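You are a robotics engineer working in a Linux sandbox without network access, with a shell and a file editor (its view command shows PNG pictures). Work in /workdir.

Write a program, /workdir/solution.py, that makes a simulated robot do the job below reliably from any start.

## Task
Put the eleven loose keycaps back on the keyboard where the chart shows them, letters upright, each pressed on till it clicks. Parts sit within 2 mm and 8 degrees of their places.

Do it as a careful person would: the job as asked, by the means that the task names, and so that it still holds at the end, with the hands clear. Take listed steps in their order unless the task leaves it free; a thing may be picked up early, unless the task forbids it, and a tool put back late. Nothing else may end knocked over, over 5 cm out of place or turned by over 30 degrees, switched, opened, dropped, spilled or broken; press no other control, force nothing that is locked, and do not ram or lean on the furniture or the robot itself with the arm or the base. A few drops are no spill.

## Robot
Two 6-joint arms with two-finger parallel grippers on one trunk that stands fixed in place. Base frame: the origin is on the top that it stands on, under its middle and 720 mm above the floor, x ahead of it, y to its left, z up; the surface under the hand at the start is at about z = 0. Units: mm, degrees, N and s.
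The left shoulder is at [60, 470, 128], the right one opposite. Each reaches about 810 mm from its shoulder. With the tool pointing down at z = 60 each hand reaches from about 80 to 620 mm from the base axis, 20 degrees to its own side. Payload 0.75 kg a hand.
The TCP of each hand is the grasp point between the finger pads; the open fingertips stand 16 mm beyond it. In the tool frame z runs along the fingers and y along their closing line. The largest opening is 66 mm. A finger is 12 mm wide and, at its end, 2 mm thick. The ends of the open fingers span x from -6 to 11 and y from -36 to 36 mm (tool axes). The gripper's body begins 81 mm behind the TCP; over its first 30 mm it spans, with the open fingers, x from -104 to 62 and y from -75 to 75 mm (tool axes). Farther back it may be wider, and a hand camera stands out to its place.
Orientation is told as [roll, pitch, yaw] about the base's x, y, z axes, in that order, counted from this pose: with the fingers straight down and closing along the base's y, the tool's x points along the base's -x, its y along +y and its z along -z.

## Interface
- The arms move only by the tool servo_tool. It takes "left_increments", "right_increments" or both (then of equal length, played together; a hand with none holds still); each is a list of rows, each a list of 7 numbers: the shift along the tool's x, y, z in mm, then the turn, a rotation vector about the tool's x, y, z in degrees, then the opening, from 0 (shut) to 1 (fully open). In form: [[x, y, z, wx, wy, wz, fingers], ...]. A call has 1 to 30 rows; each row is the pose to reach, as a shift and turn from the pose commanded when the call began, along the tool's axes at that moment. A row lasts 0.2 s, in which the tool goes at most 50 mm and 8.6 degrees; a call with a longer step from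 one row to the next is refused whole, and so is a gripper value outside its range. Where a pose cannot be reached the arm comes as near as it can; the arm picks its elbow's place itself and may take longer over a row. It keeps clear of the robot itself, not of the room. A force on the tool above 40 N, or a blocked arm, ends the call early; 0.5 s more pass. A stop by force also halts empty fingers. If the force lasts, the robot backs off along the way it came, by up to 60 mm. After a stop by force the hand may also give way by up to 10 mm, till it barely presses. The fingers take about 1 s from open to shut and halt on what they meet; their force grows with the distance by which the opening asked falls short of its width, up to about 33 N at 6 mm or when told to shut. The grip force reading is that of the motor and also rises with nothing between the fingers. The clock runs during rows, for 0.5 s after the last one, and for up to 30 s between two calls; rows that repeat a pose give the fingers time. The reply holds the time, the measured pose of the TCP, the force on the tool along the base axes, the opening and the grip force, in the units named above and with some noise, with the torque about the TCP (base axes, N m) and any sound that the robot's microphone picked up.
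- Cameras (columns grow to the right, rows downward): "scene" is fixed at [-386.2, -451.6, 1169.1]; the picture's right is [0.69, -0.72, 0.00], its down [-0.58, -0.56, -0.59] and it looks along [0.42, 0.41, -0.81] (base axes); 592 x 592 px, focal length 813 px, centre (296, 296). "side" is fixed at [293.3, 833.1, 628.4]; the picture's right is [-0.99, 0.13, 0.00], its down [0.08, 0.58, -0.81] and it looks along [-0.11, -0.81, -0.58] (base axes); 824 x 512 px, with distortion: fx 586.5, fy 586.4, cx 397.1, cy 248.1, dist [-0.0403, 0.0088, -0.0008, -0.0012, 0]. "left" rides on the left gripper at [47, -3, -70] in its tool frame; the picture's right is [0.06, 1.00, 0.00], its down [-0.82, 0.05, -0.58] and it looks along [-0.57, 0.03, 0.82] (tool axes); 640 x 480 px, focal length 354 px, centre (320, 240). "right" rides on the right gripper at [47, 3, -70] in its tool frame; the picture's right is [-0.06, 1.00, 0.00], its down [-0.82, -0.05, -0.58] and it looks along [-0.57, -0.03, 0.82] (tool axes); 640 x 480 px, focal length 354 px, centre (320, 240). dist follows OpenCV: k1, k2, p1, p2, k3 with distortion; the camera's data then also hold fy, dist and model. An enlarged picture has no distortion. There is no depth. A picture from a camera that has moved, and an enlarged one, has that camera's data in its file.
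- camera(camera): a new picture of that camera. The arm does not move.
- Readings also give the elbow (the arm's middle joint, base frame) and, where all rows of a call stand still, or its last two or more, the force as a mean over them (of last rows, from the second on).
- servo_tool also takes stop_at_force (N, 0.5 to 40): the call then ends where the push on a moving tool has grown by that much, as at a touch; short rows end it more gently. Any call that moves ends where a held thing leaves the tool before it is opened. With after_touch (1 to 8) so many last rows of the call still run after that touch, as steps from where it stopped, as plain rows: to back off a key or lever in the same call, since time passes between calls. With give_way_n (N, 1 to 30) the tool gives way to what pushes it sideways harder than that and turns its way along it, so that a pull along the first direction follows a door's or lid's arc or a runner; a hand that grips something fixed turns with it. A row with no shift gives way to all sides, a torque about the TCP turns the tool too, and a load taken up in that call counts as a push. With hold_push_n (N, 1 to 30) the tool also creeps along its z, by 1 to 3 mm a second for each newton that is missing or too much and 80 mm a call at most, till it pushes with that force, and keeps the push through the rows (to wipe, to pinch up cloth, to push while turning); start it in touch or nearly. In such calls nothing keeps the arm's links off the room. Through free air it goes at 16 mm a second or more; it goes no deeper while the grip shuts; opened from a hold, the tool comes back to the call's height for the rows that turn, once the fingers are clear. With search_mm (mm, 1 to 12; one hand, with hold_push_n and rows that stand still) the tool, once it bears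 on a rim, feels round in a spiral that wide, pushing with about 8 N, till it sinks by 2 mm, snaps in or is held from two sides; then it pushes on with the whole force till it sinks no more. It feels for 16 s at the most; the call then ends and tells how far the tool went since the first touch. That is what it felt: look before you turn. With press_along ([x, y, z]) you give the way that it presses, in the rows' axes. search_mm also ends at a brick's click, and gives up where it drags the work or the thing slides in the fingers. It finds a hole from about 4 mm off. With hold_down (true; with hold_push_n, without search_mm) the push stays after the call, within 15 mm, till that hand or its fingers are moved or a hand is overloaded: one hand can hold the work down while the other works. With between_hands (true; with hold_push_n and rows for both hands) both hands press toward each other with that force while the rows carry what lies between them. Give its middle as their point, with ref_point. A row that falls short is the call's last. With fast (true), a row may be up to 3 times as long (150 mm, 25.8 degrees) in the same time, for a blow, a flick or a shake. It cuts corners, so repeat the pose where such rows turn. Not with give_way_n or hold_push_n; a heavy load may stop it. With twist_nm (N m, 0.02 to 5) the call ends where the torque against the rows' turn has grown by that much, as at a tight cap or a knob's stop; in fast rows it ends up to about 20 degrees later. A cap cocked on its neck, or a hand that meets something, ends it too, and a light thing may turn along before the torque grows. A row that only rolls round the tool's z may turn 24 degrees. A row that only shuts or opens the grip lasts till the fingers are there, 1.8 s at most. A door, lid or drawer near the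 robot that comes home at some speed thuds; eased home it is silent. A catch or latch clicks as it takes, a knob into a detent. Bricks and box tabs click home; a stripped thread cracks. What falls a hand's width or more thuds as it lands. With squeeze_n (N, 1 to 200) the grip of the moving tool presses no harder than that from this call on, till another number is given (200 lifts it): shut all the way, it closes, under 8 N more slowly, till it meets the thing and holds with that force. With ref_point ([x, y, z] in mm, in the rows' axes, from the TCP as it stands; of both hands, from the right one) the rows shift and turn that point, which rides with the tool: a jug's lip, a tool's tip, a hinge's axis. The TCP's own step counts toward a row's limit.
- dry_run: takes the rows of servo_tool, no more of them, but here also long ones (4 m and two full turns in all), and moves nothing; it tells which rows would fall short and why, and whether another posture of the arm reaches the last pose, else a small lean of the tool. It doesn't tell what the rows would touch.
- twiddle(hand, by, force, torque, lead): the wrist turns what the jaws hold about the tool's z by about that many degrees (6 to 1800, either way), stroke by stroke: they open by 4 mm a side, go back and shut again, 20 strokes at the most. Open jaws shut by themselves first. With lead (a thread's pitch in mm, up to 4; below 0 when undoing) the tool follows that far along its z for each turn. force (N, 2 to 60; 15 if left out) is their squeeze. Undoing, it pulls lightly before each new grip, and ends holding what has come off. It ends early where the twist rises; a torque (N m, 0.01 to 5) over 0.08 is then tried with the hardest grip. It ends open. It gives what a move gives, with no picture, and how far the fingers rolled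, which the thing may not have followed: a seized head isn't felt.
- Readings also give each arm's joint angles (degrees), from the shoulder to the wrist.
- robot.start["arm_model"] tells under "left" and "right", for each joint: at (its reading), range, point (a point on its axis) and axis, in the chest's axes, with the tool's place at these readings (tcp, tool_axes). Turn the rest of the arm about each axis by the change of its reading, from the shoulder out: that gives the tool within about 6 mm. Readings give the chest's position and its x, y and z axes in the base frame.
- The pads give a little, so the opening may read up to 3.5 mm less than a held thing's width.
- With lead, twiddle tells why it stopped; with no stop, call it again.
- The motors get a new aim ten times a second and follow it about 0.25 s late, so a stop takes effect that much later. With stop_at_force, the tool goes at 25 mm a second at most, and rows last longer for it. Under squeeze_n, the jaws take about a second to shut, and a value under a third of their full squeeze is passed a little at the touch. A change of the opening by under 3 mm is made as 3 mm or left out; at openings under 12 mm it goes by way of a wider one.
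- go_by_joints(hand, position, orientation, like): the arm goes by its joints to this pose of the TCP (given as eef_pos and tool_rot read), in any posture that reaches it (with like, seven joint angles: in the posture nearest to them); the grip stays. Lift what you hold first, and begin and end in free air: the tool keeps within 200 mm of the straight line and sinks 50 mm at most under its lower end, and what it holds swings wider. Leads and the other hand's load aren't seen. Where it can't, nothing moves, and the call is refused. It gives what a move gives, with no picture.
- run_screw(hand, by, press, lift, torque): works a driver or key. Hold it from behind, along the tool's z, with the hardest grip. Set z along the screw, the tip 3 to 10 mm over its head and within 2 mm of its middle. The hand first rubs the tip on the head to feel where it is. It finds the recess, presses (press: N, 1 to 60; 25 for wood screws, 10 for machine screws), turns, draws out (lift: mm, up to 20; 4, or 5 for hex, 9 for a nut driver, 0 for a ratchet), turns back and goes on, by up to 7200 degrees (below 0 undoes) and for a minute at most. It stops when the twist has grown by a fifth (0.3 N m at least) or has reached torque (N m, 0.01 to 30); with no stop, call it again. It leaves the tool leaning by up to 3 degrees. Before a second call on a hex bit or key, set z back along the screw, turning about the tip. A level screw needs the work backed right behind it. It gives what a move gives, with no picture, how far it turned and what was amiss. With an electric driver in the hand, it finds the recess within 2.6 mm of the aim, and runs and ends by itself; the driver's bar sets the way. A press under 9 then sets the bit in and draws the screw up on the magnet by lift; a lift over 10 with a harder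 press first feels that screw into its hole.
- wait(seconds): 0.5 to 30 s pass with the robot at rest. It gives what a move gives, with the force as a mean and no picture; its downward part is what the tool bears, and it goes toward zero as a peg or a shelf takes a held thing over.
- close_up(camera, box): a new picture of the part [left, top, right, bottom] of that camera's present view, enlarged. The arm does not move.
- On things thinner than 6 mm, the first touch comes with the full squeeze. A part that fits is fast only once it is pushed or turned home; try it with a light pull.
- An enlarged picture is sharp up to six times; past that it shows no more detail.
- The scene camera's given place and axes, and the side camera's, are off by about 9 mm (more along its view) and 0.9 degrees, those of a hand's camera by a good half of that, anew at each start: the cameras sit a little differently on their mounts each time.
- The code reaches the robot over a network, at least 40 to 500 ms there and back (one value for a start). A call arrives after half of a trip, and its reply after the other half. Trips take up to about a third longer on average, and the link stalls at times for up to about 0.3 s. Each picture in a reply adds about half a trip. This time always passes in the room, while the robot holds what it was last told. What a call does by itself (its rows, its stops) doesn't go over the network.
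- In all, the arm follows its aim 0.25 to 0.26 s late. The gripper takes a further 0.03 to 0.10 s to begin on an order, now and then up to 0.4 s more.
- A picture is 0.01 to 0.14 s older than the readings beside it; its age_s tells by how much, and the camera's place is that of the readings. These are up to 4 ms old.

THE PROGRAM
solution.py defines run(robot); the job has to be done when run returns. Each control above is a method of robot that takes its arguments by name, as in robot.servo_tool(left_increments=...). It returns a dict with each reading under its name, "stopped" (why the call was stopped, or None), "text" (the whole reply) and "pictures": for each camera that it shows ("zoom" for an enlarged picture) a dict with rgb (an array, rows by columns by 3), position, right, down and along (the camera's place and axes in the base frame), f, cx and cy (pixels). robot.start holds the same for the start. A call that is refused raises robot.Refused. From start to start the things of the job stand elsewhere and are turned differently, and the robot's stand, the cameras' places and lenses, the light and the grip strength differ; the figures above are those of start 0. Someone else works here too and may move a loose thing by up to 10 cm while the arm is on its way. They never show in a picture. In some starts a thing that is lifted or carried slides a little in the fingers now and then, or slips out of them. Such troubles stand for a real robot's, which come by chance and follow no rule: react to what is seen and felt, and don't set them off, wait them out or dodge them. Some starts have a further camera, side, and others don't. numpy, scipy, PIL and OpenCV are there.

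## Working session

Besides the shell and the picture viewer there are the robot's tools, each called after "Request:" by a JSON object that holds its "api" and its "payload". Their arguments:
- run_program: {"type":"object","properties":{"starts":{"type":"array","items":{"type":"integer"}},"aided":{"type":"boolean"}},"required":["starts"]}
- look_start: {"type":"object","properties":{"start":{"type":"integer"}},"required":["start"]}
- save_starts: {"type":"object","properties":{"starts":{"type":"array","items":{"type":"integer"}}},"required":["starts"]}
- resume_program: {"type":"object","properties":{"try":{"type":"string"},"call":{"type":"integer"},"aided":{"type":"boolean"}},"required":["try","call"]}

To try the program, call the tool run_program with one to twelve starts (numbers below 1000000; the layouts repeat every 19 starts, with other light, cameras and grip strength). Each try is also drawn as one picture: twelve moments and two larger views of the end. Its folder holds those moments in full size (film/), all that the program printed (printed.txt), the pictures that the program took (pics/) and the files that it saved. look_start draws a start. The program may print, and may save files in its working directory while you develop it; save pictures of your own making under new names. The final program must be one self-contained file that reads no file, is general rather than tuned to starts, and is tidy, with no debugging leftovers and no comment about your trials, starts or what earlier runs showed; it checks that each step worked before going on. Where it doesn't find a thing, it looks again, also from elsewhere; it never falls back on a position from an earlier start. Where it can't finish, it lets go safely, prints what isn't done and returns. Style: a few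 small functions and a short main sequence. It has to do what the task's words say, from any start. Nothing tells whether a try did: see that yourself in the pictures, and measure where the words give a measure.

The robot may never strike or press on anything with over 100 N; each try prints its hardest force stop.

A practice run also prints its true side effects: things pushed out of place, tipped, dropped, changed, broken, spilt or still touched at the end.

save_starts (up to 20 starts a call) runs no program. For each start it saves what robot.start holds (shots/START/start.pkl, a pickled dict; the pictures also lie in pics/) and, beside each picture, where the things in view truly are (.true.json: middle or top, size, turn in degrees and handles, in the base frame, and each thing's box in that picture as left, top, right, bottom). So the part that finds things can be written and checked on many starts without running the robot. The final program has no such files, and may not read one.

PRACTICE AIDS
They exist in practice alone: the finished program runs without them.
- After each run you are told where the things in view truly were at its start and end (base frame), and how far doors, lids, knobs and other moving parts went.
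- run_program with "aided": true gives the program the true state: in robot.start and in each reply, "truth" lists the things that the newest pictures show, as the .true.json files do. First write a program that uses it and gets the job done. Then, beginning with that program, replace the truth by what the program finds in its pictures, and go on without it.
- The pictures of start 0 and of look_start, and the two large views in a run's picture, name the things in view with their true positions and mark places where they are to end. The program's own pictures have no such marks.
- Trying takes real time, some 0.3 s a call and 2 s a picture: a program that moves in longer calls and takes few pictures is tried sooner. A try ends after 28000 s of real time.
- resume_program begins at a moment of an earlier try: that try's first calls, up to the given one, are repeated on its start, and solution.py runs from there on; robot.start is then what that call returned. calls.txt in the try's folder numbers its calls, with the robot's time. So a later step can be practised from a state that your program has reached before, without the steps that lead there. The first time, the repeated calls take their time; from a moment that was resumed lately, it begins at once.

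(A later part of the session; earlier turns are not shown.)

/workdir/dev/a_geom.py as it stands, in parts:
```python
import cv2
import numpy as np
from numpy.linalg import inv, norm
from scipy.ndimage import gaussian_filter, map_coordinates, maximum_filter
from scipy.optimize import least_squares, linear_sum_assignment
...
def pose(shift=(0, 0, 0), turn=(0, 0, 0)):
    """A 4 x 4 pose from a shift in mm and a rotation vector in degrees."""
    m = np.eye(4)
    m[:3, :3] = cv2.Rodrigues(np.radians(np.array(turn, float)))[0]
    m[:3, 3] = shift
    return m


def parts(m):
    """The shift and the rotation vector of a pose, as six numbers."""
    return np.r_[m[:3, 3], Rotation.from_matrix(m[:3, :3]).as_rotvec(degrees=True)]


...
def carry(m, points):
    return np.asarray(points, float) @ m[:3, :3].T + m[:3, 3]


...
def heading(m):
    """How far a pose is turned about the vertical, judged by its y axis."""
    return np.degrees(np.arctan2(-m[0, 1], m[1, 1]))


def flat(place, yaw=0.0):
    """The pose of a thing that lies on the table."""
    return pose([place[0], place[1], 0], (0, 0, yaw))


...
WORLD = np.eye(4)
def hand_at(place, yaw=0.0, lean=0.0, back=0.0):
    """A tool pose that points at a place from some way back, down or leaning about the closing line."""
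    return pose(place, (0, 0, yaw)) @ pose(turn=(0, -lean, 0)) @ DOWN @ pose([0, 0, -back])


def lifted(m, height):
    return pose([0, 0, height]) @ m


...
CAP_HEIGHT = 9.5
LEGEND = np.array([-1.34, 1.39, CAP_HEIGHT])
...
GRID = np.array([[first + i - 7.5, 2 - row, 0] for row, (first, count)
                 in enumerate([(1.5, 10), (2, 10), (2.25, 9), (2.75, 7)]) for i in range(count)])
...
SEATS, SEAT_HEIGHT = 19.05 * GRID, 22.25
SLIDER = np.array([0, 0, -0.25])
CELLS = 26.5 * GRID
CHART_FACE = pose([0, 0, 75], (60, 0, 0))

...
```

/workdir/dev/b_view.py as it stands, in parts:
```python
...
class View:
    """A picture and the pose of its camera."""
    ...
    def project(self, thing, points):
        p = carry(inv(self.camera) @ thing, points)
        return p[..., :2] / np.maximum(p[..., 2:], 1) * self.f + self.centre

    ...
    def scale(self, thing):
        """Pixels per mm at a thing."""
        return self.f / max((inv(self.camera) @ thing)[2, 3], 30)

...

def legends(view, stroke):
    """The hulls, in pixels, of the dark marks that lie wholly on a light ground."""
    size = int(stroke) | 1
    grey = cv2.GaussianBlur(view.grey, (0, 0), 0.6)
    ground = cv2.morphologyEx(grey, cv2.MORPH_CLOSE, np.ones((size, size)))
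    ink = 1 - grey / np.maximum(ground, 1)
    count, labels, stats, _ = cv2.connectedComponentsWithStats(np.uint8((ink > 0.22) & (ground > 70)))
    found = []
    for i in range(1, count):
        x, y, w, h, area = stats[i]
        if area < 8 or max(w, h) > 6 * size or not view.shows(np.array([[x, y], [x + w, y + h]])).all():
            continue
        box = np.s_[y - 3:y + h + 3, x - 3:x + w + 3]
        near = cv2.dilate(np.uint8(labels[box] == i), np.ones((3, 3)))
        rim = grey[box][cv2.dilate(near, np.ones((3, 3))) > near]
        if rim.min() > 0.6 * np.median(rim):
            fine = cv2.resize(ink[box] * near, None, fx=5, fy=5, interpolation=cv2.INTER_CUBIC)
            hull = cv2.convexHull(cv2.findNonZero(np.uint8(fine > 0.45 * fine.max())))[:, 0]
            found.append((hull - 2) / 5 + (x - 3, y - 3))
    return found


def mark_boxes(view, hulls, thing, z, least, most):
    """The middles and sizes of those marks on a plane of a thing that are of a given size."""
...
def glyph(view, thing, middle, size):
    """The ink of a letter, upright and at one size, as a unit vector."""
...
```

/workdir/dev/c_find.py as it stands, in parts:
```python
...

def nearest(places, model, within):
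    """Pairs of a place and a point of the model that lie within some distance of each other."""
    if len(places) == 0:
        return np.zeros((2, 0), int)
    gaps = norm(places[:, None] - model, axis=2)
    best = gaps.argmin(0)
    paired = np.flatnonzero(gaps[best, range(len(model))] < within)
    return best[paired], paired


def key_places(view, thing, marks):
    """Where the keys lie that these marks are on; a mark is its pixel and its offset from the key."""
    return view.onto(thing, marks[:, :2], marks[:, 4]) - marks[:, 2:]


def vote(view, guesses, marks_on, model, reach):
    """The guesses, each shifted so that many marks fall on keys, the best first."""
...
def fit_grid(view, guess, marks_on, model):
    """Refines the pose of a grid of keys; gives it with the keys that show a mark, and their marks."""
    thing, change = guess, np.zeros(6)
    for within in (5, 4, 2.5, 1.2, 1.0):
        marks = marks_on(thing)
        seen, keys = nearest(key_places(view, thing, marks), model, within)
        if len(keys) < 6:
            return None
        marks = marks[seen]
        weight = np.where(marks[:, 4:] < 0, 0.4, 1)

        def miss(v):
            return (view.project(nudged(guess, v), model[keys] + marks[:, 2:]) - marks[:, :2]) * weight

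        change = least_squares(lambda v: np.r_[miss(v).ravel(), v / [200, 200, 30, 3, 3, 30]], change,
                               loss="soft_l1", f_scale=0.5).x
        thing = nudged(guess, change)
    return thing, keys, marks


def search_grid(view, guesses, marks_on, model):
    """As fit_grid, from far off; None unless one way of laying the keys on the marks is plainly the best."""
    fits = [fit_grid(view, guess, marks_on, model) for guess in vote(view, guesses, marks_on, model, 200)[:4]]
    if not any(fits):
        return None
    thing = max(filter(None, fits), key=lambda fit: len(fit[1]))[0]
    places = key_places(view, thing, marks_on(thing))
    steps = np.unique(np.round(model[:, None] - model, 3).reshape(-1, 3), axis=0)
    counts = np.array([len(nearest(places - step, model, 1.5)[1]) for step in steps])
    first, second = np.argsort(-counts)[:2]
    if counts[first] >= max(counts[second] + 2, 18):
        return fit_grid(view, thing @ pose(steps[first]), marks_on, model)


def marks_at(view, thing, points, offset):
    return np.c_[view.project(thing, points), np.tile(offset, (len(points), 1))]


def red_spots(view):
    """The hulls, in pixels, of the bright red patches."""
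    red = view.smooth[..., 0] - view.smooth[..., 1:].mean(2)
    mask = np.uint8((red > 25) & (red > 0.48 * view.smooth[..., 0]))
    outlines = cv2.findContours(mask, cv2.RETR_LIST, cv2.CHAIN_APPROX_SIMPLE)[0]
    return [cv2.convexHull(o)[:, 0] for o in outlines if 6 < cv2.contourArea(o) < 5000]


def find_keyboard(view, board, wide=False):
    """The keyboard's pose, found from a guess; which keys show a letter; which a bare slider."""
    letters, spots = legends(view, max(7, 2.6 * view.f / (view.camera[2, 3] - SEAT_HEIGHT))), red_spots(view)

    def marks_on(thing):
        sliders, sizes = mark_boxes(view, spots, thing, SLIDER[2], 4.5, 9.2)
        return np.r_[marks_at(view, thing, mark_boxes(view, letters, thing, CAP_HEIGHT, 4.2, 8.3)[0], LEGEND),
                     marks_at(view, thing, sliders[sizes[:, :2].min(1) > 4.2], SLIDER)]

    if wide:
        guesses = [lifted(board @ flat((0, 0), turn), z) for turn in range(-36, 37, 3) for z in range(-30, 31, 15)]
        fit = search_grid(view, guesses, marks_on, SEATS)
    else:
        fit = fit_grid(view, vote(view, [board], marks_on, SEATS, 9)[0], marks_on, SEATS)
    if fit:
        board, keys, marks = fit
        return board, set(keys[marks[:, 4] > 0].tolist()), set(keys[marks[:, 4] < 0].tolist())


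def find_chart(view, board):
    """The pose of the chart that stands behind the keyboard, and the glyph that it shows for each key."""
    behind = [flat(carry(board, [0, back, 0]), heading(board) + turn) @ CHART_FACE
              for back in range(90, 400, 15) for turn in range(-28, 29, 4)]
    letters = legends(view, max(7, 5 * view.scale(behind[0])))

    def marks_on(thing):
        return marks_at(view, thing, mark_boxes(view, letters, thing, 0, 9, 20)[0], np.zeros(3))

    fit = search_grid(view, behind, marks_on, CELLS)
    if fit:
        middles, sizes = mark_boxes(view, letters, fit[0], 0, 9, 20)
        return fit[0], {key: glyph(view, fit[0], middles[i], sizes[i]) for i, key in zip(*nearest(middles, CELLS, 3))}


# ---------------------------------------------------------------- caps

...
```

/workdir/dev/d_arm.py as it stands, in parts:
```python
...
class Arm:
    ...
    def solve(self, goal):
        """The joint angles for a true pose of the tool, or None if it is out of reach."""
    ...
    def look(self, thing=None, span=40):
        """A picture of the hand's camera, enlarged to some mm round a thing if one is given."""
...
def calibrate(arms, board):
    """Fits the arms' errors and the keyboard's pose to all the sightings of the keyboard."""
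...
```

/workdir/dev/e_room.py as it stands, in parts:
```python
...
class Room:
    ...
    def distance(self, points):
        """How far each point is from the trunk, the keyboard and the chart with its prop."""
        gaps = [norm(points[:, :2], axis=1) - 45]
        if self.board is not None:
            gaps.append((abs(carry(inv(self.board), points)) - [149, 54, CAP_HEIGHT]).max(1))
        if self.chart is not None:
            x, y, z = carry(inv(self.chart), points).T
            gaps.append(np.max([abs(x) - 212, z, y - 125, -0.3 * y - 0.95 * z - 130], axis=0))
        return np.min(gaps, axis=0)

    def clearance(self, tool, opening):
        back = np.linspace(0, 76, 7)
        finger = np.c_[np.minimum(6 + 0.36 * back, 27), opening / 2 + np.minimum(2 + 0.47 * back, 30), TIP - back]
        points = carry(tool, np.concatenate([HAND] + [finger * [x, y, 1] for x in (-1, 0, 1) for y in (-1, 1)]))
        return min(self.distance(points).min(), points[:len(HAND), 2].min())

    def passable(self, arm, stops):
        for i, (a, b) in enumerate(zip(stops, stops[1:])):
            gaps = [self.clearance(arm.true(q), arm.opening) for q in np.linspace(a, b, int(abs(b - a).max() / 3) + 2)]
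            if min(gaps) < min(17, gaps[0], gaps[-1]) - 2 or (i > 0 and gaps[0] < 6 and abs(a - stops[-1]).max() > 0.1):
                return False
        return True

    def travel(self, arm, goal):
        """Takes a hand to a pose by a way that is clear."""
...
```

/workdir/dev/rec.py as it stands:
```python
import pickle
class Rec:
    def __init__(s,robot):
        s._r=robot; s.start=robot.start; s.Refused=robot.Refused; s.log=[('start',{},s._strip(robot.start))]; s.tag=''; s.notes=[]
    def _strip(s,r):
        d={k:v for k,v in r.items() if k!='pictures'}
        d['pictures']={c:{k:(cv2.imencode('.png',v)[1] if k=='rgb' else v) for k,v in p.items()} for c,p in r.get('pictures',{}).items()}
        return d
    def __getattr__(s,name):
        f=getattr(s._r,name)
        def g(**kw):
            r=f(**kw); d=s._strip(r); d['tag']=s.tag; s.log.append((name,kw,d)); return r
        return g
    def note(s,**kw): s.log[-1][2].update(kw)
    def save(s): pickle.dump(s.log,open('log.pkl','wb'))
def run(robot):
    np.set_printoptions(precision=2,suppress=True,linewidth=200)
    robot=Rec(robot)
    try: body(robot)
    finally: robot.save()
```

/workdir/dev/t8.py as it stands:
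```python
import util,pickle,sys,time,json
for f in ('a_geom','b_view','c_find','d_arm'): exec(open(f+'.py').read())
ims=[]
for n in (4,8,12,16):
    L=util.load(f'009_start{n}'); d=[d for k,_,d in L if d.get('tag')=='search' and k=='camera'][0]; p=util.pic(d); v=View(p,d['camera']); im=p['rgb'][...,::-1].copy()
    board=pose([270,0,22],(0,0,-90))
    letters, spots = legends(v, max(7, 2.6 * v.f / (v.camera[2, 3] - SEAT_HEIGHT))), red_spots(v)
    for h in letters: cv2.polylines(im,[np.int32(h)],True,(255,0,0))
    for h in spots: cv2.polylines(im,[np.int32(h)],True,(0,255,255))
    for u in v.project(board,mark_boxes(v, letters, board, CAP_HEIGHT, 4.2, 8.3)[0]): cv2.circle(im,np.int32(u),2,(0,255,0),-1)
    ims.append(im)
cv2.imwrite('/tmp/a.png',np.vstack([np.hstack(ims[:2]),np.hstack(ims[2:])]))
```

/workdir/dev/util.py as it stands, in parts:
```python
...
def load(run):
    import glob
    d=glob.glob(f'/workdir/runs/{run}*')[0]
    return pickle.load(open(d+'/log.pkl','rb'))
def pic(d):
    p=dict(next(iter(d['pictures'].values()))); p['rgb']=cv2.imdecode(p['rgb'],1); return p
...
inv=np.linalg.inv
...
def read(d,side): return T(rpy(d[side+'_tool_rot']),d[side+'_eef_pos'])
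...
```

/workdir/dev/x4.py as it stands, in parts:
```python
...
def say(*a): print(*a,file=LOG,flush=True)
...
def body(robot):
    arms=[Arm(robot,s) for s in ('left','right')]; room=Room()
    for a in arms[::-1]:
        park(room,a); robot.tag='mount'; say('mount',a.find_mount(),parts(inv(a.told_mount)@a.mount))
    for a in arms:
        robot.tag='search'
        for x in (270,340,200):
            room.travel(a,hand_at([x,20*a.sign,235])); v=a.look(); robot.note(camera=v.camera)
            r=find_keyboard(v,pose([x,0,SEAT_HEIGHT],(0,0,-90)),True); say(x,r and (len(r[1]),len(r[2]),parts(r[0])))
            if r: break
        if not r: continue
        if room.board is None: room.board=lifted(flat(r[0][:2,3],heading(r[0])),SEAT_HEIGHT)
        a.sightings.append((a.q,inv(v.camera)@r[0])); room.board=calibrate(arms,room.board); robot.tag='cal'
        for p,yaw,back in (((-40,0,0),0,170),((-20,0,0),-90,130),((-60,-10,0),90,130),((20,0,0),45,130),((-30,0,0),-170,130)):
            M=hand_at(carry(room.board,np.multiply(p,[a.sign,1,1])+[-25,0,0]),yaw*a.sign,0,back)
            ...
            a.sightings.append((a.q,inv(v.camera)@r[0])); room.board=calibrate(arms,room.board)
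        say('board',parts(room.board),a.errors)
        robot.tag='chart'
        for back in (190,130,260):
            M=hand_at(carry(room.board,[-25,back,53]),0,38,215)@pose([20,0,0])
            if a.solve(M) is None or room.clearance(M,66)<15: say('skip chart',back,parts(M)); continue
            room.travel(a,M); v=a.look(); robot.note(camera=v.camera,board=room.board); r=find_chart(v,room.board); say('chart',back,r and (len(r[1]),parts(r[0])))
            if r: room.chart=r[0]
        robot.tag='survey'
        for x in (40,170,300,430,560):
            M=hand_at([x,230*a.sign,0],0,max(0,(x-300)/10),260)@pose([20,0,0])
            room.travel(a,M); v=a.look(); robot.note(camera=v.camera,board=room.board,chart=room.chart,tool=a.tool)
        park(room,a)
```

View /tmp/a.png

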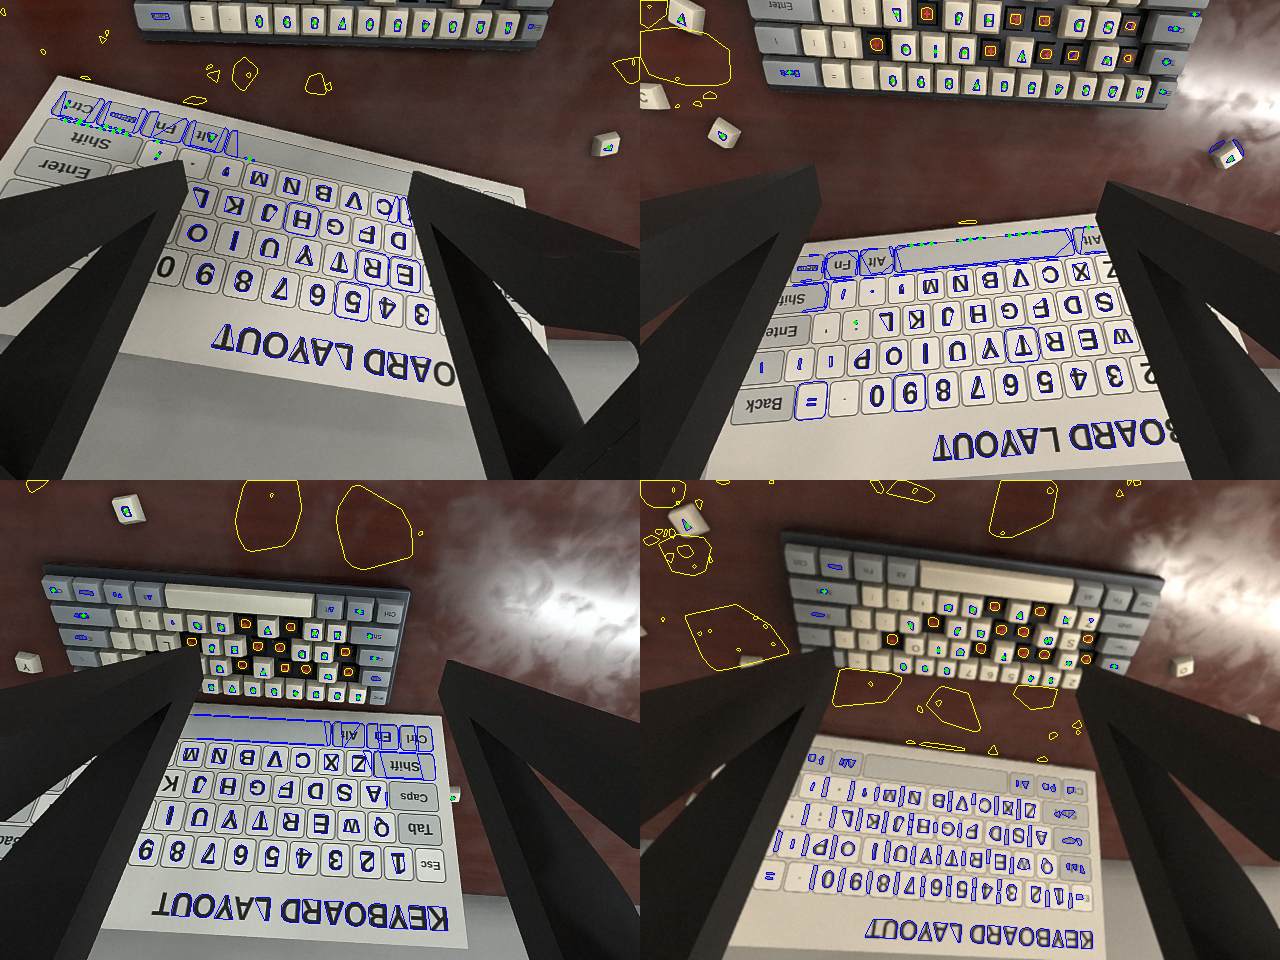

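```bash
cd /workdir/dev; python3 - <<'E'
s=open('b_view.py').read()
s=s.replace('def legends(view, stroke):','def legends(view, stroke, faintest=0.22):').replace('(ink > 0.22)','(ink > faintest)')
open('b_view.py','w').write(s)
s=open('a_geom.py').read()
s=s.replace("import cv2\n","from collections import namedtuple\n\nimport cv2\n",1).replace("gaussian_filter, map_coordinates, maximum_filter","map_coordinates")
open('a_geom.py','w').write(s)
s=open('c_find.py').read()
s=s.replace('''def nearest(places''','''# A grid of keys in a picture: its pose, the keys with a letter, those with a bare slider,
# and whether no other way of laying the grid fits nearly as well.
Sight = namedtuple("Sight", "pose lettered bare sure")


def nearest(places''')
s=s.replace('''"""Refines the pose of a grid of keys; gives it with the keys that show a mark, and their marks."""''','''"""Refines the pose of a grid of keys by the marks on them."""''')
s=s.replace("    return thing, keys, marks\n","    return Sight(thing, set(keys[marks[:, 4] >= 0].tolist()), set(keys[marks[:, 4] < 0].tolist()), False)\n")
i=s.index("def search_grid"); j=s.index("def marks_at")
s=s[:i]+'''def search_grid(view, guesses, marks_on, model):
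    """As fit_grid, from guesses that may be far off."""
    fits = [fit_grid(view, guess, marks_on, model) for guess in vote(view, guesses, marks_on, model, 200)[:4]]
    if not any(fits):
        return None
    thing = max(filter(None, fits), key=lambda fit: len(fit.lettered | fit.bare)).pose
    places = key_places(view, thing, marks_on(thing))
    steps = np.unique(np.round(model[:, None] - model, 3).reshape(-1, 3), axis=0)
    counts = np.array([len(nearest(places - step, model, 1.5)[1]) for step in steps])
    first, second = np.argsort(-counts)[:2]
    fit = fit_grid(view, thing @ pose(steps[first]), marks_on, model)
    return fit and fit._replace(sure=counts[first] >= max(counts[second] + 2, 24))


'''+s[j:]
i=s.index("def find_keyboard"); j=s.index("# ---------------------------------------------------------------- caps")
s=s[:i]+'''def find_keyboard(view, board, wide=False):
    """Finds the keyboard within half a key of a guess, or anywhere if the search is wide."""
    hulls, spots = legends(view, max(7, 2.6 * view.f / (view.camera[2, 3] - SEAT_HEIGHT))), red_spots(view)

    def marks_on(thing):
        letters, heights = mark_boxes(view, hulls, thing, CAP_HEIGHT, 4.2, 8.3)
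        sliders, sizes = mark_boxes(view, spots, thing, SLIDER[2], 4.5, 9.2)
        return np.r_[marks_at(view, thing, letters[heights[:, 1] > 4.2], LEGEND),
                     marks_at(view, thing, sliders[sizes[:, :2].min(1) > 4.2], SLIDER)]

    if not wide:
        return fit_grid(view, vote(view, [board], marks_on, SEATS, 9)[0], marks_on, SEATS)
    guesses = [lifted(board @ flat((0, 0), turn), z) for turn in range(-36, 37, 3) for z in range(-30, 31, 15)]
    return search_grid(view, guesses, marks_on, SEATS)


def find_chart(view, board):
    """Finds the chart that stands behind the keyboard; also gives the glyph that it shows for each key."""
    behind = [flat(carry(board, [0, back, 0]), heading(board) + turn) @ CHART_FACE
              for back in range(90, 400, 15) for turn in range(-28, 29, 4)]
    hulls = legends(view, max(7, 5 * view.scale(behind[0])), 0.35)

    def letters(thing):
        middles, sizes = mark_boxes(view, hulls, thing, 0, 9, 20)
        return middles[sizes[:, 1] > 9], sizes[sizes[:, 1] > 9]

    sight = search_grid(view, behind, lambda thing: marks_at(view, thing, letters(thing)[0], np.zeros(3)), CELLS)
    if not sight:
        return None, {}
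    middles, sizes = letters(sight.pose)
    return sight, {key: glyph(view, sight.pose, middles[i], sizes[i]) for i, key in zip(*nearest(middles, CELLS, 3))}


'''+s[j:]
open('c_find.py','w').write(s)
s=open('e_room.py').read()
s=s.replace('''    def passable(''','''    def viewpoint(self, arm, place, yaw, back):
        """A pose that shows a place beside the fingers, leaning as far as the arm's reach asks; or None."""
        outward = np.subtract(place, arm.points[0])[:2]
        axis = np.array([outward[1], -outward[0], 0]) / norm(outward)
        for lean in (0, 10, 20, 30, 40):
            tool = pose(place, axis * lean) @ hand_at([0, 0, 0], yaw, 0, back) @ pose([0.21 * back - 32, 0, 0])
            if arm.solve(tool) is not None and arm.solve(lifted(tool, 30)) is not None:
                return tool if self.clearance(tool, arm.opening) > 20 else None

    def passable(''')
open('e_room.py','w').write(s)
s=open('rec.py').read()
s=s.replace("    finally: robot.save()","    except Exception:\n        import traceback; say(traceback.format_exc()[-900:]); print('FAILED')\n    finally: robot.save()")
open('rec.py','w').write(s)
E
cat >> t8.py <<'E'
for n in (4,8,12,16):
    L=util.load(f'009_start{n}'); d=[d for k,_,d in L if d.get('tag')=='search' and k=='camera'][0]; p=util.pic(d); v=View(p,d['camera'])
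    t=time.time(); r=find_keyboard(v,pose([270,0,22],(0,0,-90)),True); print(n,r and (parts(r.pose),len(r.lettered),len(r.bare),r.sure),time.time()-t)
    b=lifted(flat([t for t in L[0][2]['truth'] if t['name']=='keyboard'][0]['centre'],-90),22)
    t=time.time(); r,g=find_chart(v,b); print(n,r and (parts(r.pose),len(r.lettered),r.sure),time.time()-t)
E
python3 t8.py
```

```text
4 (array([200.08,  38.94,  22.65,   0.26,   0.26, -88.78]), 10, 0, np.False_) 0.7426538467407227
4 (array([368.75,  37.05,  88.64,  36.33, -49.61, -93.14]), 16, np.False_) 1.0226421356201172
8 (array([242.98,  29.31,  22.95,  -0.6 ,  -1.77, -89.66]), 20, 7, np.False_) 0.44538259506225586
8 (array([454.69,  38.62,  84.13,  47.44, -42.89, -71.27]), 8, np.False_) 0.9595401287078857
12 (array([351.56, -53.66,  20.5 ,   1.93,   0.26, -90.14]), 20, 10, np.False_) 0.41034770011901855
12 (array([461.73, -58.14,  81.64,  47.7 , -35.17, -81.06]), 14, np.False_) 1.0657482147216797
16 (array([330.34,  32.49,  19.55,  -4.38,   0.9 , -93.66]), 16, 6, np.False_) 0.53192138671875
16 (array([536.5 , -11.13,  66.74,  42.16, -52.19, -86.9 ]), 9, np.False_) 1.0760445594787598
```

```bash
cd /workdir/dev; cat > t9.py <<'E'
import util,pickle,sys,time,json
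for f in ('a_geom','b_view','c_find','d_arm'): exec(open(f+'.py').read())
ims=[]
for n in (8,12):
    L=util.load(f'009_start{n}'); d=[d for k,_,d in L if d.get('tag')=='search' and k=='camera'][0]; p=util.pic(d); v=View(p,d['camera'])
    T={t['name']:t for t in L[0][2]['truth']}; b=lifted(flat(T['keyboard']['centre'],-90),22.25)
    r=find_keyboard(v,pose([270,0,22],(0,0,-90)),True); v.camera=b@inv(r.pose)@v.camera
    ch=flat(T['layout chart']['centre'],T['layout chart']['yaw'])@pose([0,-71.5,0],(60,0,0))
    X,Y=np.meshgrid(np.arange(-230,230,.5),np.arange(220,-10,-.5)); U=v.project(ch,np.stack([X,Y,0*X],-1)).astype(np.float32)
    im=cv2.remap(p['rgb'][...,::-1],U,None,cv2.INTER_CUBIC)
    hulls=legends(v,9,0.35); m,s=mark_boxes(v,hulls,ch,0,9,20)
    for u in m: cv2.circle(im,(int((u[0]+230)*2),int((220-u[1])*2)),3,(0,0,255),-1)
    o=np.lexsort((m[:,0],(m[:,1]/13).round())); print(np.c_[m[o,:2],s[o,:2]].round(1).tolist()) if n==8 else 0
    ims.append(im)
cv2.imwrite('/tmp/a.png',np.vstack(ims))
E
python3 t9.py
```

```text
[[-307.2, -262.4, 9.9, 7.6], [71.5, -207.9, 8.8, 19.3], [2.5, -191.7, 9.0, 18.3], [36.6, -199.9, 8.3, 18.8], [-61.9, -176.5, 8.8, 17.0], [-28.9, -183.5, 8.3, 17.7], [-92.9, -168.7, 10.1, 17.2], [-152.3, -154.9, 10.6, 15.6], [-123.1, -162.1, 9.9, 15.7], [276.0, -150.2, 13.0, 15.9], [-209.0, -141.9, 10.7, 15.6], [-181.2, -148.4, 11.9, 15.7], [-262.6, -59.2, 17.1, 11.6], [-282.4, -54.5, 4.7, 15.1], [-4.6, 56.0, 2.0, 10.3], [49.3, 56.3, 2.4, 18.0], [102.6, 56.4, 2.2, 11.3], [-100.0, 59.5, 12.9, 15.5], [-73.2, 59.5, 13.0, 14.7], [-46.2, 59.9, 13.5, 15.1], [-19.1, 59.5, 12.6, 14.3], [-7.8, 68.0, 3.6, 9.1], [-6.8, 58.6, 2.0, 9.3], [-4.2, 65.8, 2.8, 10.9], [7.3, 59.7, 12.2, 14.3], [34.3, 59.9, 12.6, 12.4], [75.9, 63.7, 1.9, 12.9], [100.5, 65.5, 2.9, 10.2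], [-112.6, 75.0, 10.3, 1.8], [-100.0, 72.1, 9.4, 1.9], [-85.1, 75.1, 10.3, 1.9], [-72.3, 72.1, 9.5, 1.9], [-71.7, 83.2, 1.9, 10.5], [-66.7, 76.0, 9.9, 3.6], [-57.4, 75.1, 10.4, 1.9], [-45.3, 72.2, 9.5, 1.9], [-39.4, 76.0, 11.0, 3.7], [-30.0, 75.2, 9.5, 1.8], [-17.1, 72.3, 9.6, 1.9], [-11.5, 75.6, 11.2, 2.9], [-1.8, 75.2, 9.6, 1.8], [0.9, 71.8, 10.6, 2.7], [11.2, 72.3, 9.6, 2.0], [14.8, 77.6, 13.5, 6.7], [29.9, 72.3, 9.7, 1.8], [32.3, 79.3, 5.3, 9.4], [45.2, 75.2, 9.7, 2.0], [67.6, 72.0, 9.8, 2.7], [73.9, 75.3, 9.7, 2.0], [93.7, 76.6, 9.9, 4.5], [96.2, 71.6, 9.0, 3.6], [102.8, 75.4, 9.8, 1.9], [115.7, 72.5, 9.9, 1.9], [120.4, 79.4, 11.1, 10.0], [-125.8, 86.5, 2.3, 10.4], [-113.3, 88.3, 12.8, 15.7], [-86.3, 88.5, 12.6, 14.3], [-74.7, 92.5, 3.8, 18.1], [-59.5, 88.5, 11.6, 15.6], [-33.0, 88.5, 12.9, 13.2], [-5.9, 88.5, 12.2, 14.2], [6.6, 90.4, 1.9, 9.4], [8.7, 87.5, 2.2, 9.5], [20.3, 88.6, 10.2, 15.3], [27.9, 94.9, 13.0, 14.8], [47.8, 88.7, 12.4, 14.3], [74.8, 88.5, 11.6, 15.6], [158.7, 88.8, 7.7, 9.5], [-116.9, 100.4, 17.8, 3.5], [-40.1, 98.0, 12.5, 8.3], [-29.6, 101.3, 10.1, 1.7], [-10.6, 101.3, 9.2, 1.7], [0.2, 99.6, 13.9, 5.4], [14.3, 104.4, 19.4, 1.8], [14.9, 98.2, 14.5, 8.2], [37.7, 104.5, 13.5, 2.0], [106.5, 109.2, 2.8, 9.5], [123.2, 101.5, 9.5, 1.8], [133.4, 101.2, 12.4, 2.5], [-120.2, 117.5, 14.3, 10.8], [-93.1, 117.6, 12.3, 15.4], [-66.1, 117.5, 12.7, 14.1], [-39.7, 117.6, 13.1, 15.7], [-12.8, 117.8, 12.8, 15.1], [14.2, 117.7, 12.5, 14.5], [40.8, 117.7, 3.2, 15.6], [53.4, 113.9, 2.0, 15.3], [67.5, 117.6, 13.1, 13.3], [94.6, 117.8, 12.3, 15.2], [107.4, 119.9, 2.3, 13.5], [55.7, 123.7, 1.9, 9.3], [109.3, 123.7, 2.0, 10.1], [-106.9, 146.7, 10.8, 15.5], [-93.7, 148.4, 2.3, 10.1], [-79.8, 146.8, 12.1, 15.5], [-52.9, 146.8, 11.0, 15.6], [-26.2, 146.8, 10.6, 15.6], [0.6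, 146.9, 10.6, 15.5], [15.1, 144.0, 2.2, 11.0], [27.5, 146.8, 10.8, 15.4], [40.0, 141.8, 2.2, 13.3], [54.1, 146.9, 10.3, 15.5], [80.9, 146.9, 10.3, 15.6], [93.9, 148.4, 2.3, 15.3], [120.4, 145.4, 1.9, 10.3], [122.5, 149.2, 1.9, 16.7], [-121.1, 153.4, 2.2, 9.9], [106.9, 159.4, 18.4, 1.5], [118.3, 155.0, 5.9, 10.3], [131.1, 159.5, 10.4, 1.4], [141.3, 158.8, 11.5, 2.8], [162.4, 159.5, 11.4, 1.3], [172.7, 159.5, 10.6, 1.4], [182.5, 159.5, 10.7, 1.4], [194.2, 158.7, 12.6, 2.9], [-123.9, 186.2, 16.4, 16.4], [-106.3, 186.2, 15.3, 16.2], [-88.8, 186.3, 14.4, 16.0], [-71.9, 186.3, 14.6, 16.1], [-49.4, 186.2, 12.1, 16.1], [-34.1, 186.2, 15.2, 16.1], [-19.7, 186.4, 14.0, 16.3], [-2.8, 186.4, 16.4, 16.5], [14.7, 186.2, 14.2, 16.2], [30.5, 186.4, 13.8, 16.0]]
```

View /tmp/a.png

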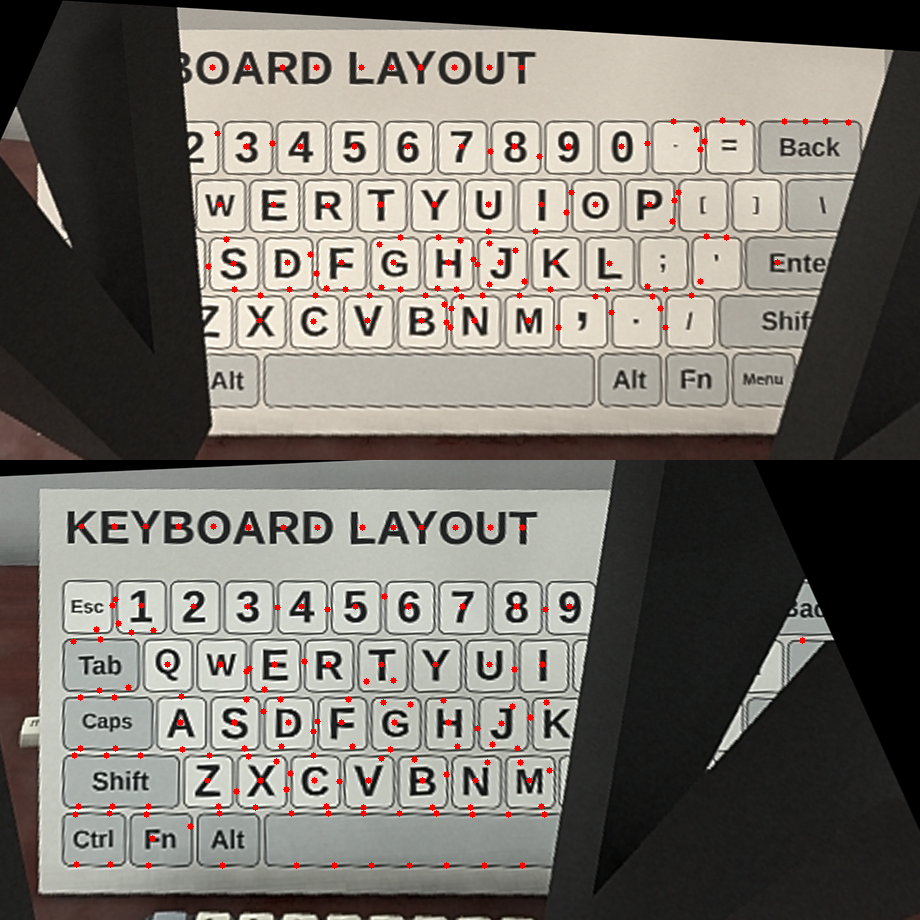

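```bash
cd /workdir/dev; python3 - <<'E'
s=open('a_geom.py').read()
s=s.replace("CELLS = 26.5 * GRID\nCHART_FACE = pose([0, 0, 75], (60, 0, 0))","CELLS = GRID * [26.8, 29.1, 0]\nCHART_FACE = pose([0, 0, 76.6], (60, 0, 0))")
open('a_geom.py','w').write(s)
s=open('e_room.py').read()
s=s.replace("np.max([abs(x) - 212, z, y - 125, -0.3 * y - 0.95 * z - 130], axis=0)","np.max([abs(x) - 211, z, 0.68 * y - 0.73 * z - 80, points[:, 2] - 180], axis=0)")
open('e_room.py','w').write(s)
s=open('c_find.py').read()
i=s.index("    def letters(thing):"); j=s.index("    return sight, {key")
s=s[:i]+'''    def marks_on(thing):
        letters, sizes = mark_boxes(view, hulls, thing, 0, 9, 20)
        return marks_at(view, thing, letters[(sizes[:, 0] > 7) & (sizes[:, 1] > 9)], np.zeros(3))

    sight = search_grid(view, behind, marks_on, CELLS)
    if not sight:
        return None, {}
    middles, sizes = mark_boxes(view, hulls, sight.pose, 0, 9, 20)
'''+s[j:]
open('c_find.py','w').write(s)
s=open('x4.py').read()
i=s.index("        for x in (270,340,200)"); j=s.index("        robot.tag='survey'")
s=s[:i]+'''        r=None
        for place in ([] if room.board is None else [carry(room.board,[-25,10,0])])+[[x,20,20] for x in (270,340,200)]:
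            back=210
            for _ in range(3):
                room.travel(a,room.viewpoint(a,place,0,back)); v=a.look(); robot.note(camera=v.camera)
                r=find_keyboard(v,pose([*place[:2],SEAT_HEIGHT],(0,0,-90)),True); say(place,r and (len(r.lettered),len(r.bare),r.sure,parts(r.pose)))
                if not r or r.sure: break
                place,back=carry(r.pose,[-25,10,0]),160
            if r and r.sure: break
        if room.board is None: room.board=lifted(flat(r.pose[:2,3],heading(r.pose)),SEAT_HEIGHT)
        a.sightings.append((a.q,inv(v.camera)@r.pose)); room.board=calibrate(arms,room.board); robot.tag='cal'
        for p,yaw,back in (((-25,10,0),0,150),((-45,10,0),-90,130),((-70,0,0),90,130),((0,10,0),45,130),((-50,0,0),-170,130)):
            M=room.viewpoint(a,carry(room.board,(np.add(p,[25,0,0]))*[a.sign,1,1]-[25,0,0]),yaw*a.sign,back)
            if M is None: say('skip',p); continue
            room.travel(a,M); v=a.look(); robot.note(camera=v.camera); r=find_keyboard(v,room.board)
            if r is None: say('no kb',p); continue
            say(p,len(r.lettered),len(r.bare),parts(inv(room.board)@r.pose))
            a.sightings.append((a.q,inv(v.camera)@r.pose)); room.board=calibrate(arms,room.board)
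        say('board',parts(room.board)[[0,1,5]],a.errors)
        robot.tag='chart'
        for back in (190,130,260)[:3 if a.sign>0 else 0]:
            M=hand_at(carry(room.board,[-25,back,63]),0,38,215)@pose([20,0,0])
            if a.solve(M) is None or room.clearance(M,66)<15: say('skip chart',back,parts(M)); continue
            room.travel(a,M); v=a.look(); robot.note(camera=v.camera,board=room.board); r,g=find_chart(v,room.board); say('chart',back,r and (len(r.lettered),len(g),r.sure,parts(r.pose@inv(CHART_FACE))))
            if r and r.sure:
                room.chart=r.pose; v=a.look(r.pose@pose([-35,15,0]),230); robot.note(camera=v.camera,board=room.board); r,g=find_chart(v,room.board); say(' zoom',r and (len(r.lettered),len(g),r.sure,parts(r.pose@inv(CHART_FACE))))
'''+s[j:]
s=s.replace("""            M=hand_at([x,230*a.sign,0],0,max(0,(x-300)/10),260)@pose([20,0,0])
""","""            M=room.viewpoint(a,[x,230*a.sign,0],0,260)
            if M is None: say('skip survey',x); continue
""")
open('x4.py','w').write(s)
E
python3 t8.py; cat a_geom.py b_view.py c_find.py d_arm.py e_room.py rec.py x4.py > ../solution.py
```

```text
4 (array([200.08,  38.94,  22.65,   0.26,   0.26, -88.78]), 10, 0, np.False_) 0.6414511203765869
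4 (array([368.82,  11.16,  79.62,  44.35, -53.1 , -90.64]), 25, np.False_) 0.9174058437347412
8 (array([242.98,  29.31,  22.95,  -0.6 ,  -1.77, -89.66]), 20, 7, np.False_) 0.721247673034668
8 (array([457.42,  39.1 ,  80.04,  48.94, -43.55, -71.53]), 30, np.False_) 1.1140155792236328
12 (array([351.56, -53.66,  20.5 ,   1.93,   0.26, -90.14]), 20, 10, np.False_) 0.43074941635131836
12 (array([467.38, -59.82,  76.93,  49.23, -46.48, -80.47]), 30, np.False_) 1.3342370986938477
16 (array([330.34,  32.49,  19.55,  -4.38,   0.9 , -93.66]), 16, 6, np.False_) 0.7361953258514404
16 (array([537.6 , -11.05,  62.94,  39.72, -49.5 , -88.09]), 34, np.True_) 1.071580171585083
```

Request:
{"api": "run_program", "payload": {"starts": [4,12,16], "aided": true}}

```text
start 4: the program ran to its end; ended at 169 s after 63 calls; force stops 0; side effects: none; picture: runs/010_start4/film.png
truly, at the start (base frame, mm): keycap middle [70.0, -182.0, 5.0], turned -27.0 degrees; keycap middle [254.0, 379.0, 5.0], turned -135.0 degrees; keycap middle [136.0, 335.0, 5.0], turned -114.0 degrees; keycap middle [78.0, -65.0, 5.0], turned 86.0 degrees; keycap middle [335.0, -299.0, 5.0], turned -128.0 degrees; keycap middle [319.0, 283.0, 5.0], turned -164.0 degrees; keycap middle [140.0, -309.0, 5.0], turned -135.0 degrees; keycap middle [71.0, 250.0, 5.0], turned 99.0 degrees; keycap middle [119.0, 227.0, 5.0], turned -104.0 degrees; keycap middle [267.0, -288.0, 5.0], turned 68.0 degrees; keycap middle [52.0, -134.0, 5.0], turned -77.0 degrees; layout chart middle [388.0, 3.0, 89.0], turned -102.0 degrees; keyboard middle [192.0, 40.0, 16.0], turned -90.0 degrees
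truly, at the end (base frame, mm): keycap middle [70.0, -182.0, 5.0], turned -27.0 degrees; keycap middle [254.0, 379.0, 5.0], turned -135.0 degrees; keycap middle [136.0, 335.0, 5.0], turned -114.0 degrees; keycap middle [78.0, -65.0, 5.0], turned 86.0 degrees; keycap middle [335.0, -299.0, 5.0], turned -128.0 degrees; keycap middle [319.0, 283.0, 5.0], turned -164.0 degrees; keycap middle [140.0, -309.0, 5.0], turned -135.0 degrees; keycap middle [267.0, -288.0, 5.0], turned 68.0 degrees; keycap middle [52.0, -134.0, 5.0], turned -77.0 degrees

start 12: the program ran to its end; ended at 141 s after 61 calls; force stops 0; side effects: none; picture: runs/010_start12/film.png
truly, at the start (base frame, mm): keycap middle [82.0, -273.0, 5.0], turned 82.0 degrees; keycap middle [520.0, 186.0, 5.0], turned -173.0 degrees; keycap middle [317.0, 326.0, 5.0], turned -131.0 degrees; keycap middle [384.0, -264.0, 5.0], turned -98.0 degrees; keycap middle [424.0, -394.0, 5.0], turned -76.0 degrees; keycap middle [404.0, 211.0, 5.0], turned 154.0 degrees; keycap middle [299.0, -391.0, 5.0], turned 27.0 degrees; keycap middle [166.0, 154.0, 5.0], turned 132.0 degrees; keycap middle [125.0, 0.0, 5.0], turned 43.0 degrees; keycap middle [356.0, -417.0, 5.0], turned 83.0 degrees; keycap middle [247.0, -135.0, 5.0], turned -78.0 degrees; keyboard middle [342.0, -60.0, 16.0], turned -90.0 degrees; layout chart middle [486.0, -63.0, 89.0], turned -89.0 degrees
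truly, at the end (base frame, mm): keycap middle [82.0, -273.0, 5.0], turned 82.0 degrees; keycap middle [520.0, 186.0, 5.0], turned -173.0 degrees; keycap middle [317.0, 326.0, 5.0], turned -131.0 degrees; keycap middle [384.0, -264.0, 5.0], turned -98.0 degrees; keycap middle [424.0, -394.0, 5.0], turned -76.0 degrees; keycap middle [404.0, 211.0, 5.0], turned 154.0 degrees; keycap middle [299.0, -391.0, 5.0], turned 27.0 degrees; keycap middle [166.0, 154.0, 5.0], turned 132.0 degrees; keycap middle [125.0, 0.0, 5.0], turned 43.0 degrees; keycap middle [356.0, -417.0, 5.0], turned 83.0 degrees; keycap middle [247.0, -135.0, 5.0], turned -78.0 degrees; keyboard middle [342.0, -60.0, 16.0], turned -90.0 degrees

start 16: the program ran to its end; ended at 169 s after 66 calls; force stops 0; side effects: none; picture: runs/010_start16/film.png
truly, at the start (base frame, mm): keycap middle [119.0, -81.0, 5.0], turned -68.0 degrees; keycap middle [337.0, 478.0, 5.0], turned 70.0 degrees; keycap middle [212.0, 260.0, 5.0], turned 31.0 degrees; keycap middle [293.0, -177.0, 5.0], turned -67.0 degrees; keycap middle [627.0, -278.0, 5.0], turned -37.0 degrees; keycap middle [429.0, 364.0, 5.0], turned -106.0 degrees; keycap middle [386.0, -257.0, 5.0], turned -73.0 degrees; keycap middle [368.0, 252.0, 5.0], turned -154.0 degrees; keycap middle [196.0, 207.0, 5.0], turned -165.0 degrees; keycap middle [414.0, -160.0, 5.0], turned -89.0 degrees; keycap middle [119.0, -36.0, 5.0], turned -117.0 degrees; keyboard middle [342.0, 40.0, 16.0], turned -90.0 degrees; layout chart middle [575.0, 5.0, 89.0], turned -95.0 degrees
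truly, at the end (base frame, mm): keycap middle [119.0, -81.0, 5.0], turned -68.0 degrees; keycap middle [337.0, 478.0, 5.0], turned 70.0 degrees; keycap middle [212.0, 260.0, 5.0], turned 31.0 degrees; keycap middle [293.0, -177.0, 5.0], turned -67.0 degrees; keycap middle [627.0, -278.0, 5.0], turned -37.0 degrees; keycap middle [429.0, 364.0, 5.0], turned -106.0 degrees; keycap middle [386.0, -257.0, 5.0], turned -73.0 degrees; keycap middle [368.0, 252.0, 5.0], turned -154.0 degrees; keycap middle [196.0, 207.0, 5.0], turned -165.0 degrees; keycap middle [414.0, -160.0, 5.0], turned -89.0 degrees; keycap middle [119.0, -36.0, 5.0], turned -117.0 degrees
```

```bash
cd /workdir/runs; for d in 010*; do echo $d; cat $d/out.txt | sed 's/array//g; s/np\.//g; s/  */ /g'; done
```

```text
010_start12
mount True [1.09 4.71 2.71 0.03 0.13 0.07]
mount True [-1.07 3.97 1.72 0.19 0.09 -0.18]
[270, 20, 20] (19, 9, False_, ([351.71, -53.65, 20.44, 2.01, 0.18, -90.24]))
[361.81 -28.7 21.25] (25, 11, True_, ([349.68, -54.29, 19.26, 1.9 , 0.47, -90.25]))
(-25, 10, 0) 25 11 [ 0.13 -0.02 -0.11 0.03 0.04 -0.01]
(-45, 10, 0) 21 8 [ 5.66 -4.76 0.74 -0.18 -0.47 -0.03]
(-70, 0, 0) 9 5 [-0.23 0.07 0.39 0.06 -0.2 0.06]
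(0, 10, 0) 22 8 [-0.16 0.4 -0.34 0.22 0.25 0.01]
(-50, 0, 0) 19 10 [-0.08 -0.07 -0.02 -0.17 -0.08 -0.06]
board [341.08 -62.59 -90.08] [ 0. -0.1 -0. 1.08 -0.74 0.38 0. -0. 1.13 -0.03 0.09 -0. 4.51 -0. 0.02 0.15 0.33 -0. ]
skip chart 190 [382.98 -37.85 242.36 0. 142. 0. ]
chart 130 (35, 36, True_, ([458.25, -66.9 , 1.08, 0.26, -0.38, -89.27]))
 zoom (35, 36, True_, ([458.43, -66.91, 1.01, 0.36, -0.44, -89.24]))
skip chart 260 [452.98 -37.95 242.36 0. 142. 0. ]
[351.11 -37.6 22.25] (22, 9, True_, ([351.82, -59.27, 22.08, 0.74, -2.07, -89.91]))
(-25, 10, 0) 24 11 [-0.09 0.11 -0.53 0.16 -0.04 -0.04]
(-45, 10, 0) 20 1 [-2.77 -1.65 -0.51 0.39 -0.26 0.05]
(-70, 0, 0) 12 1 [-0.13 0.23 0.04 0.08 -0.16 -0.01]
(0, 10, 0) 19 8 [-0.05 -0.22 -0.07 0.15 0.2 0.01]
(-50, 0, 0) 19 3 [-0.28 0.05 0.31 0.41 -0.02 0.04]
board [341. -59.82 -89.91] [-0.75 -0.2 0.12 2.24 0.67 -0.59 1.33 -1.91 0.98 0.08 0.05 -0. 2.92 0.34 0.02 -0.1 -0.29 -0. ]
010_start16
mount True [ 1.75 6.09 -6.29 0.05 -0.3 -0.38]
mount True [-0.9 2.41 3.09 0.14 0.41 -0.25]
[270, 20, 20] (13, 5, False_, ([328.82, 32.2 , 20.7 , -4.87, 1.86, -93.26]))
[340.19 56.56 19.09] (25, 11, True_, ([331.92, 35.42, 25.26, -4.8 , 0.78, -92.49]))
(-25, 10, 0) 23 11 [-0.58 -0.3 0.08 0.17 -0.25 -0.03]
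(-45, 10, 0) 19 7 [ 4.83 -5.56 -0.07 0.05 -0.52 -0.02]
(-70, 0, 0) 8 6 [ 1.1 -2.37 0.05 -0. -0.21 0.06]
(0, 10, 0) 23 8 [-0.01 0.27 -0.18 0.1 -0. -0.07]
(-50, 0, 0) 19 10 [-0.08 -0.2 -0.33 0.11 0.09 -0.04]
board [349.92 50.36 -89.32] [ 0. 0.26 -0.2 -4.28 0.24 2.95 0. -0. -1.72 0.17 -0.06 -0. 4.32 0.28 -0.01 0.08 0.04 -0.01]
chart 190 (33, 34, True_, ([558.17, 21.8 , 1.1 , 0.5 , -0.34, -93.84]))
 zoom (33, 34, True_, ([558.13, 21.81, 1.09, 0.49, -0.36, -93.87]))
chart 130 (31, 32, True_, ([558.14, 21.57, 1.42, 0.25, -0.12, -93.94]))
 zoom (31, 32, True_, ([558.37, 21.61, 1.4 , 0.37, -0.21, -93.88]))
chart 260 (25, 26, False_, ([556.41, 22.42, 0.29, -0.06, 0.34, -93.77]))
[359.62 75.48 22.25] (25, 9, True_, ([339.77, 48.15, 23.66, 0.31, 2.55, -92.74]))
(-25, 10, 0) 25 9 [ 0.06 -0.55 -0.06 -0.03 0.06 0.06]
(-45, 10, 0) 21 2 [-2.73 -0.83 -0.65 0.76 -0.2 -0.2 ]
(-70, 0, 0) 12 4 [ 0.46 0.82 0.2 0.05 -0.27 -0.1 ]
(0, 10, 0) 21 10 [ 0.07 -0.07 0.1 0.03 0.14 0.01]
(-50, 0, 0) 21 4 [ 0.09 0.03 0.17 0.35 -0.02 -0.04]
board [340.75 42.23 -90.39] [ 0.31 -0.01 -0.13 -1.03 1.39 -2.41 1.55 2.88 0.24 -0.01 0.03 0. 2.62 0.12 0.14 -0.16 -0.38 -0.01]
010_start4
mount True [-1.41 1.48 8.1 0.15 -0.22 0.07]
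mount True [ 5.37 7.04 -6.44 0.15 -0.07 0.59]
[270, 20, 20] (15, 5, False_, ([200.29, 39.16, 22.27, 1.12, -0.51, -88.85]))
[209.79 64.35 22.62] (25, 11, True_, ([200.45, 39.37, 23.09, 1.03, -0.52, -89.3 ]))
(-25, 10, 0) 25 11 [ 0.16 -0.17 0.11 0.21 -0.02 0. ]
(-45, 10, 0) 21 8 [ 3.17 -3.71 0. 0.44 -0.25 -0.04]
(-70, 0, 0) 10 5 [-0.55 0.9 -0.19 0.23 -0.08 0.01]
(0, 10, 0) 22 8 [-0.31 -0.6 -0.19 0.01 0.14 -0.03]
(-50, 0, 0) 20 9 [ 0.06 -0.2 0.12 0.05 -0.3 -0.06]
board [188.73 39.13 -90.12] [-0. 0.08 0.03 1.18 0.3 -0.9 -0. 0. -0.33 0. 0. -0. 3.76 0.65 0.05 0.26 -0.06 0. ]
chart 190 (33, 34, True_, ([ 358.98, 6.21, 1.24, 0. , -0.55, -102.51]))
 zoom (32, 33, True_, ([ 359.17, 6.16, 1.1 , 0.05, -0.52, -102.42]))
skip chart 130 [170.66 63.85 242.36 0. 142. 0. ]
chart 260 (17, 17, False_, ([ 357.94, 6.3 , 0.81, -0.17, -0.1 , -102.37]))
[198.79 64.11 22.25] (25, 11, True_, ([181.24, 51.79, 26.51, 0.15, 3.6 , -91.97]))
(-25, 10, 0) 23 11 [-0.23 -0.36 0.09 -0.09 0.05 -0.04]
(-45, 10, 0) 21 2 [-3.69 -3.78 -1.07 0.16 0.69 0.11]
(-70, 0, 0) 12 3 [ 0.47 0.33 -0.19 -0.17 -0.6 -0.05]
(0, 10, 0) 20 9 [0.3 0.14 0.04 0.16 0.31 0.06]
(-50, 0, 0) 20 3 [0.12 0.1 0.12 0.26 0. 0.01]
board [187.84 37.15 -90.36] [ 0.47 0.04 0.29 -2.71 1.64 -1.57 -0.6 1.43 -1.12 0. -0.09 0. 3.07 -0.57 0.03 -0.23 0.36 -0. ]
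```

```bash
cd /workdir/dev; cat > t10.py <<'E'
import util,pickle,sys,time,json
for f in ('a_geom','b_view','c_find','d_arm','e_room'): exec(open(f+'.py').read())
ims=[]
for n in (12,16):
    L=util.load(f'010_start{n}'); caps=[t['centre'] for t in L[0][2]['truth'] if t['name']=='keycap']
    for d in [d for k,_,d in L if d.get('tag')=='survey' and k=='camera'][:6]:
        p=util.pic(d); v=View(p,d['camera']); im=p['rgb'][...,::-1].copy()
        for u in v.project(WORLD,caps): cv2.circle(im,np.int32(u),22,(0,255,0),1)
        ims.append(cv2.resize(im,(400,300),interpolation=cv2.INTER_AREA))
cv2.imwrite('/tmp/a.png',np.vstack([np.hstack(ims[i:i+4]) for i in (0,4,8)]))
E
python3 t10.py
```

```text
(no output)
```

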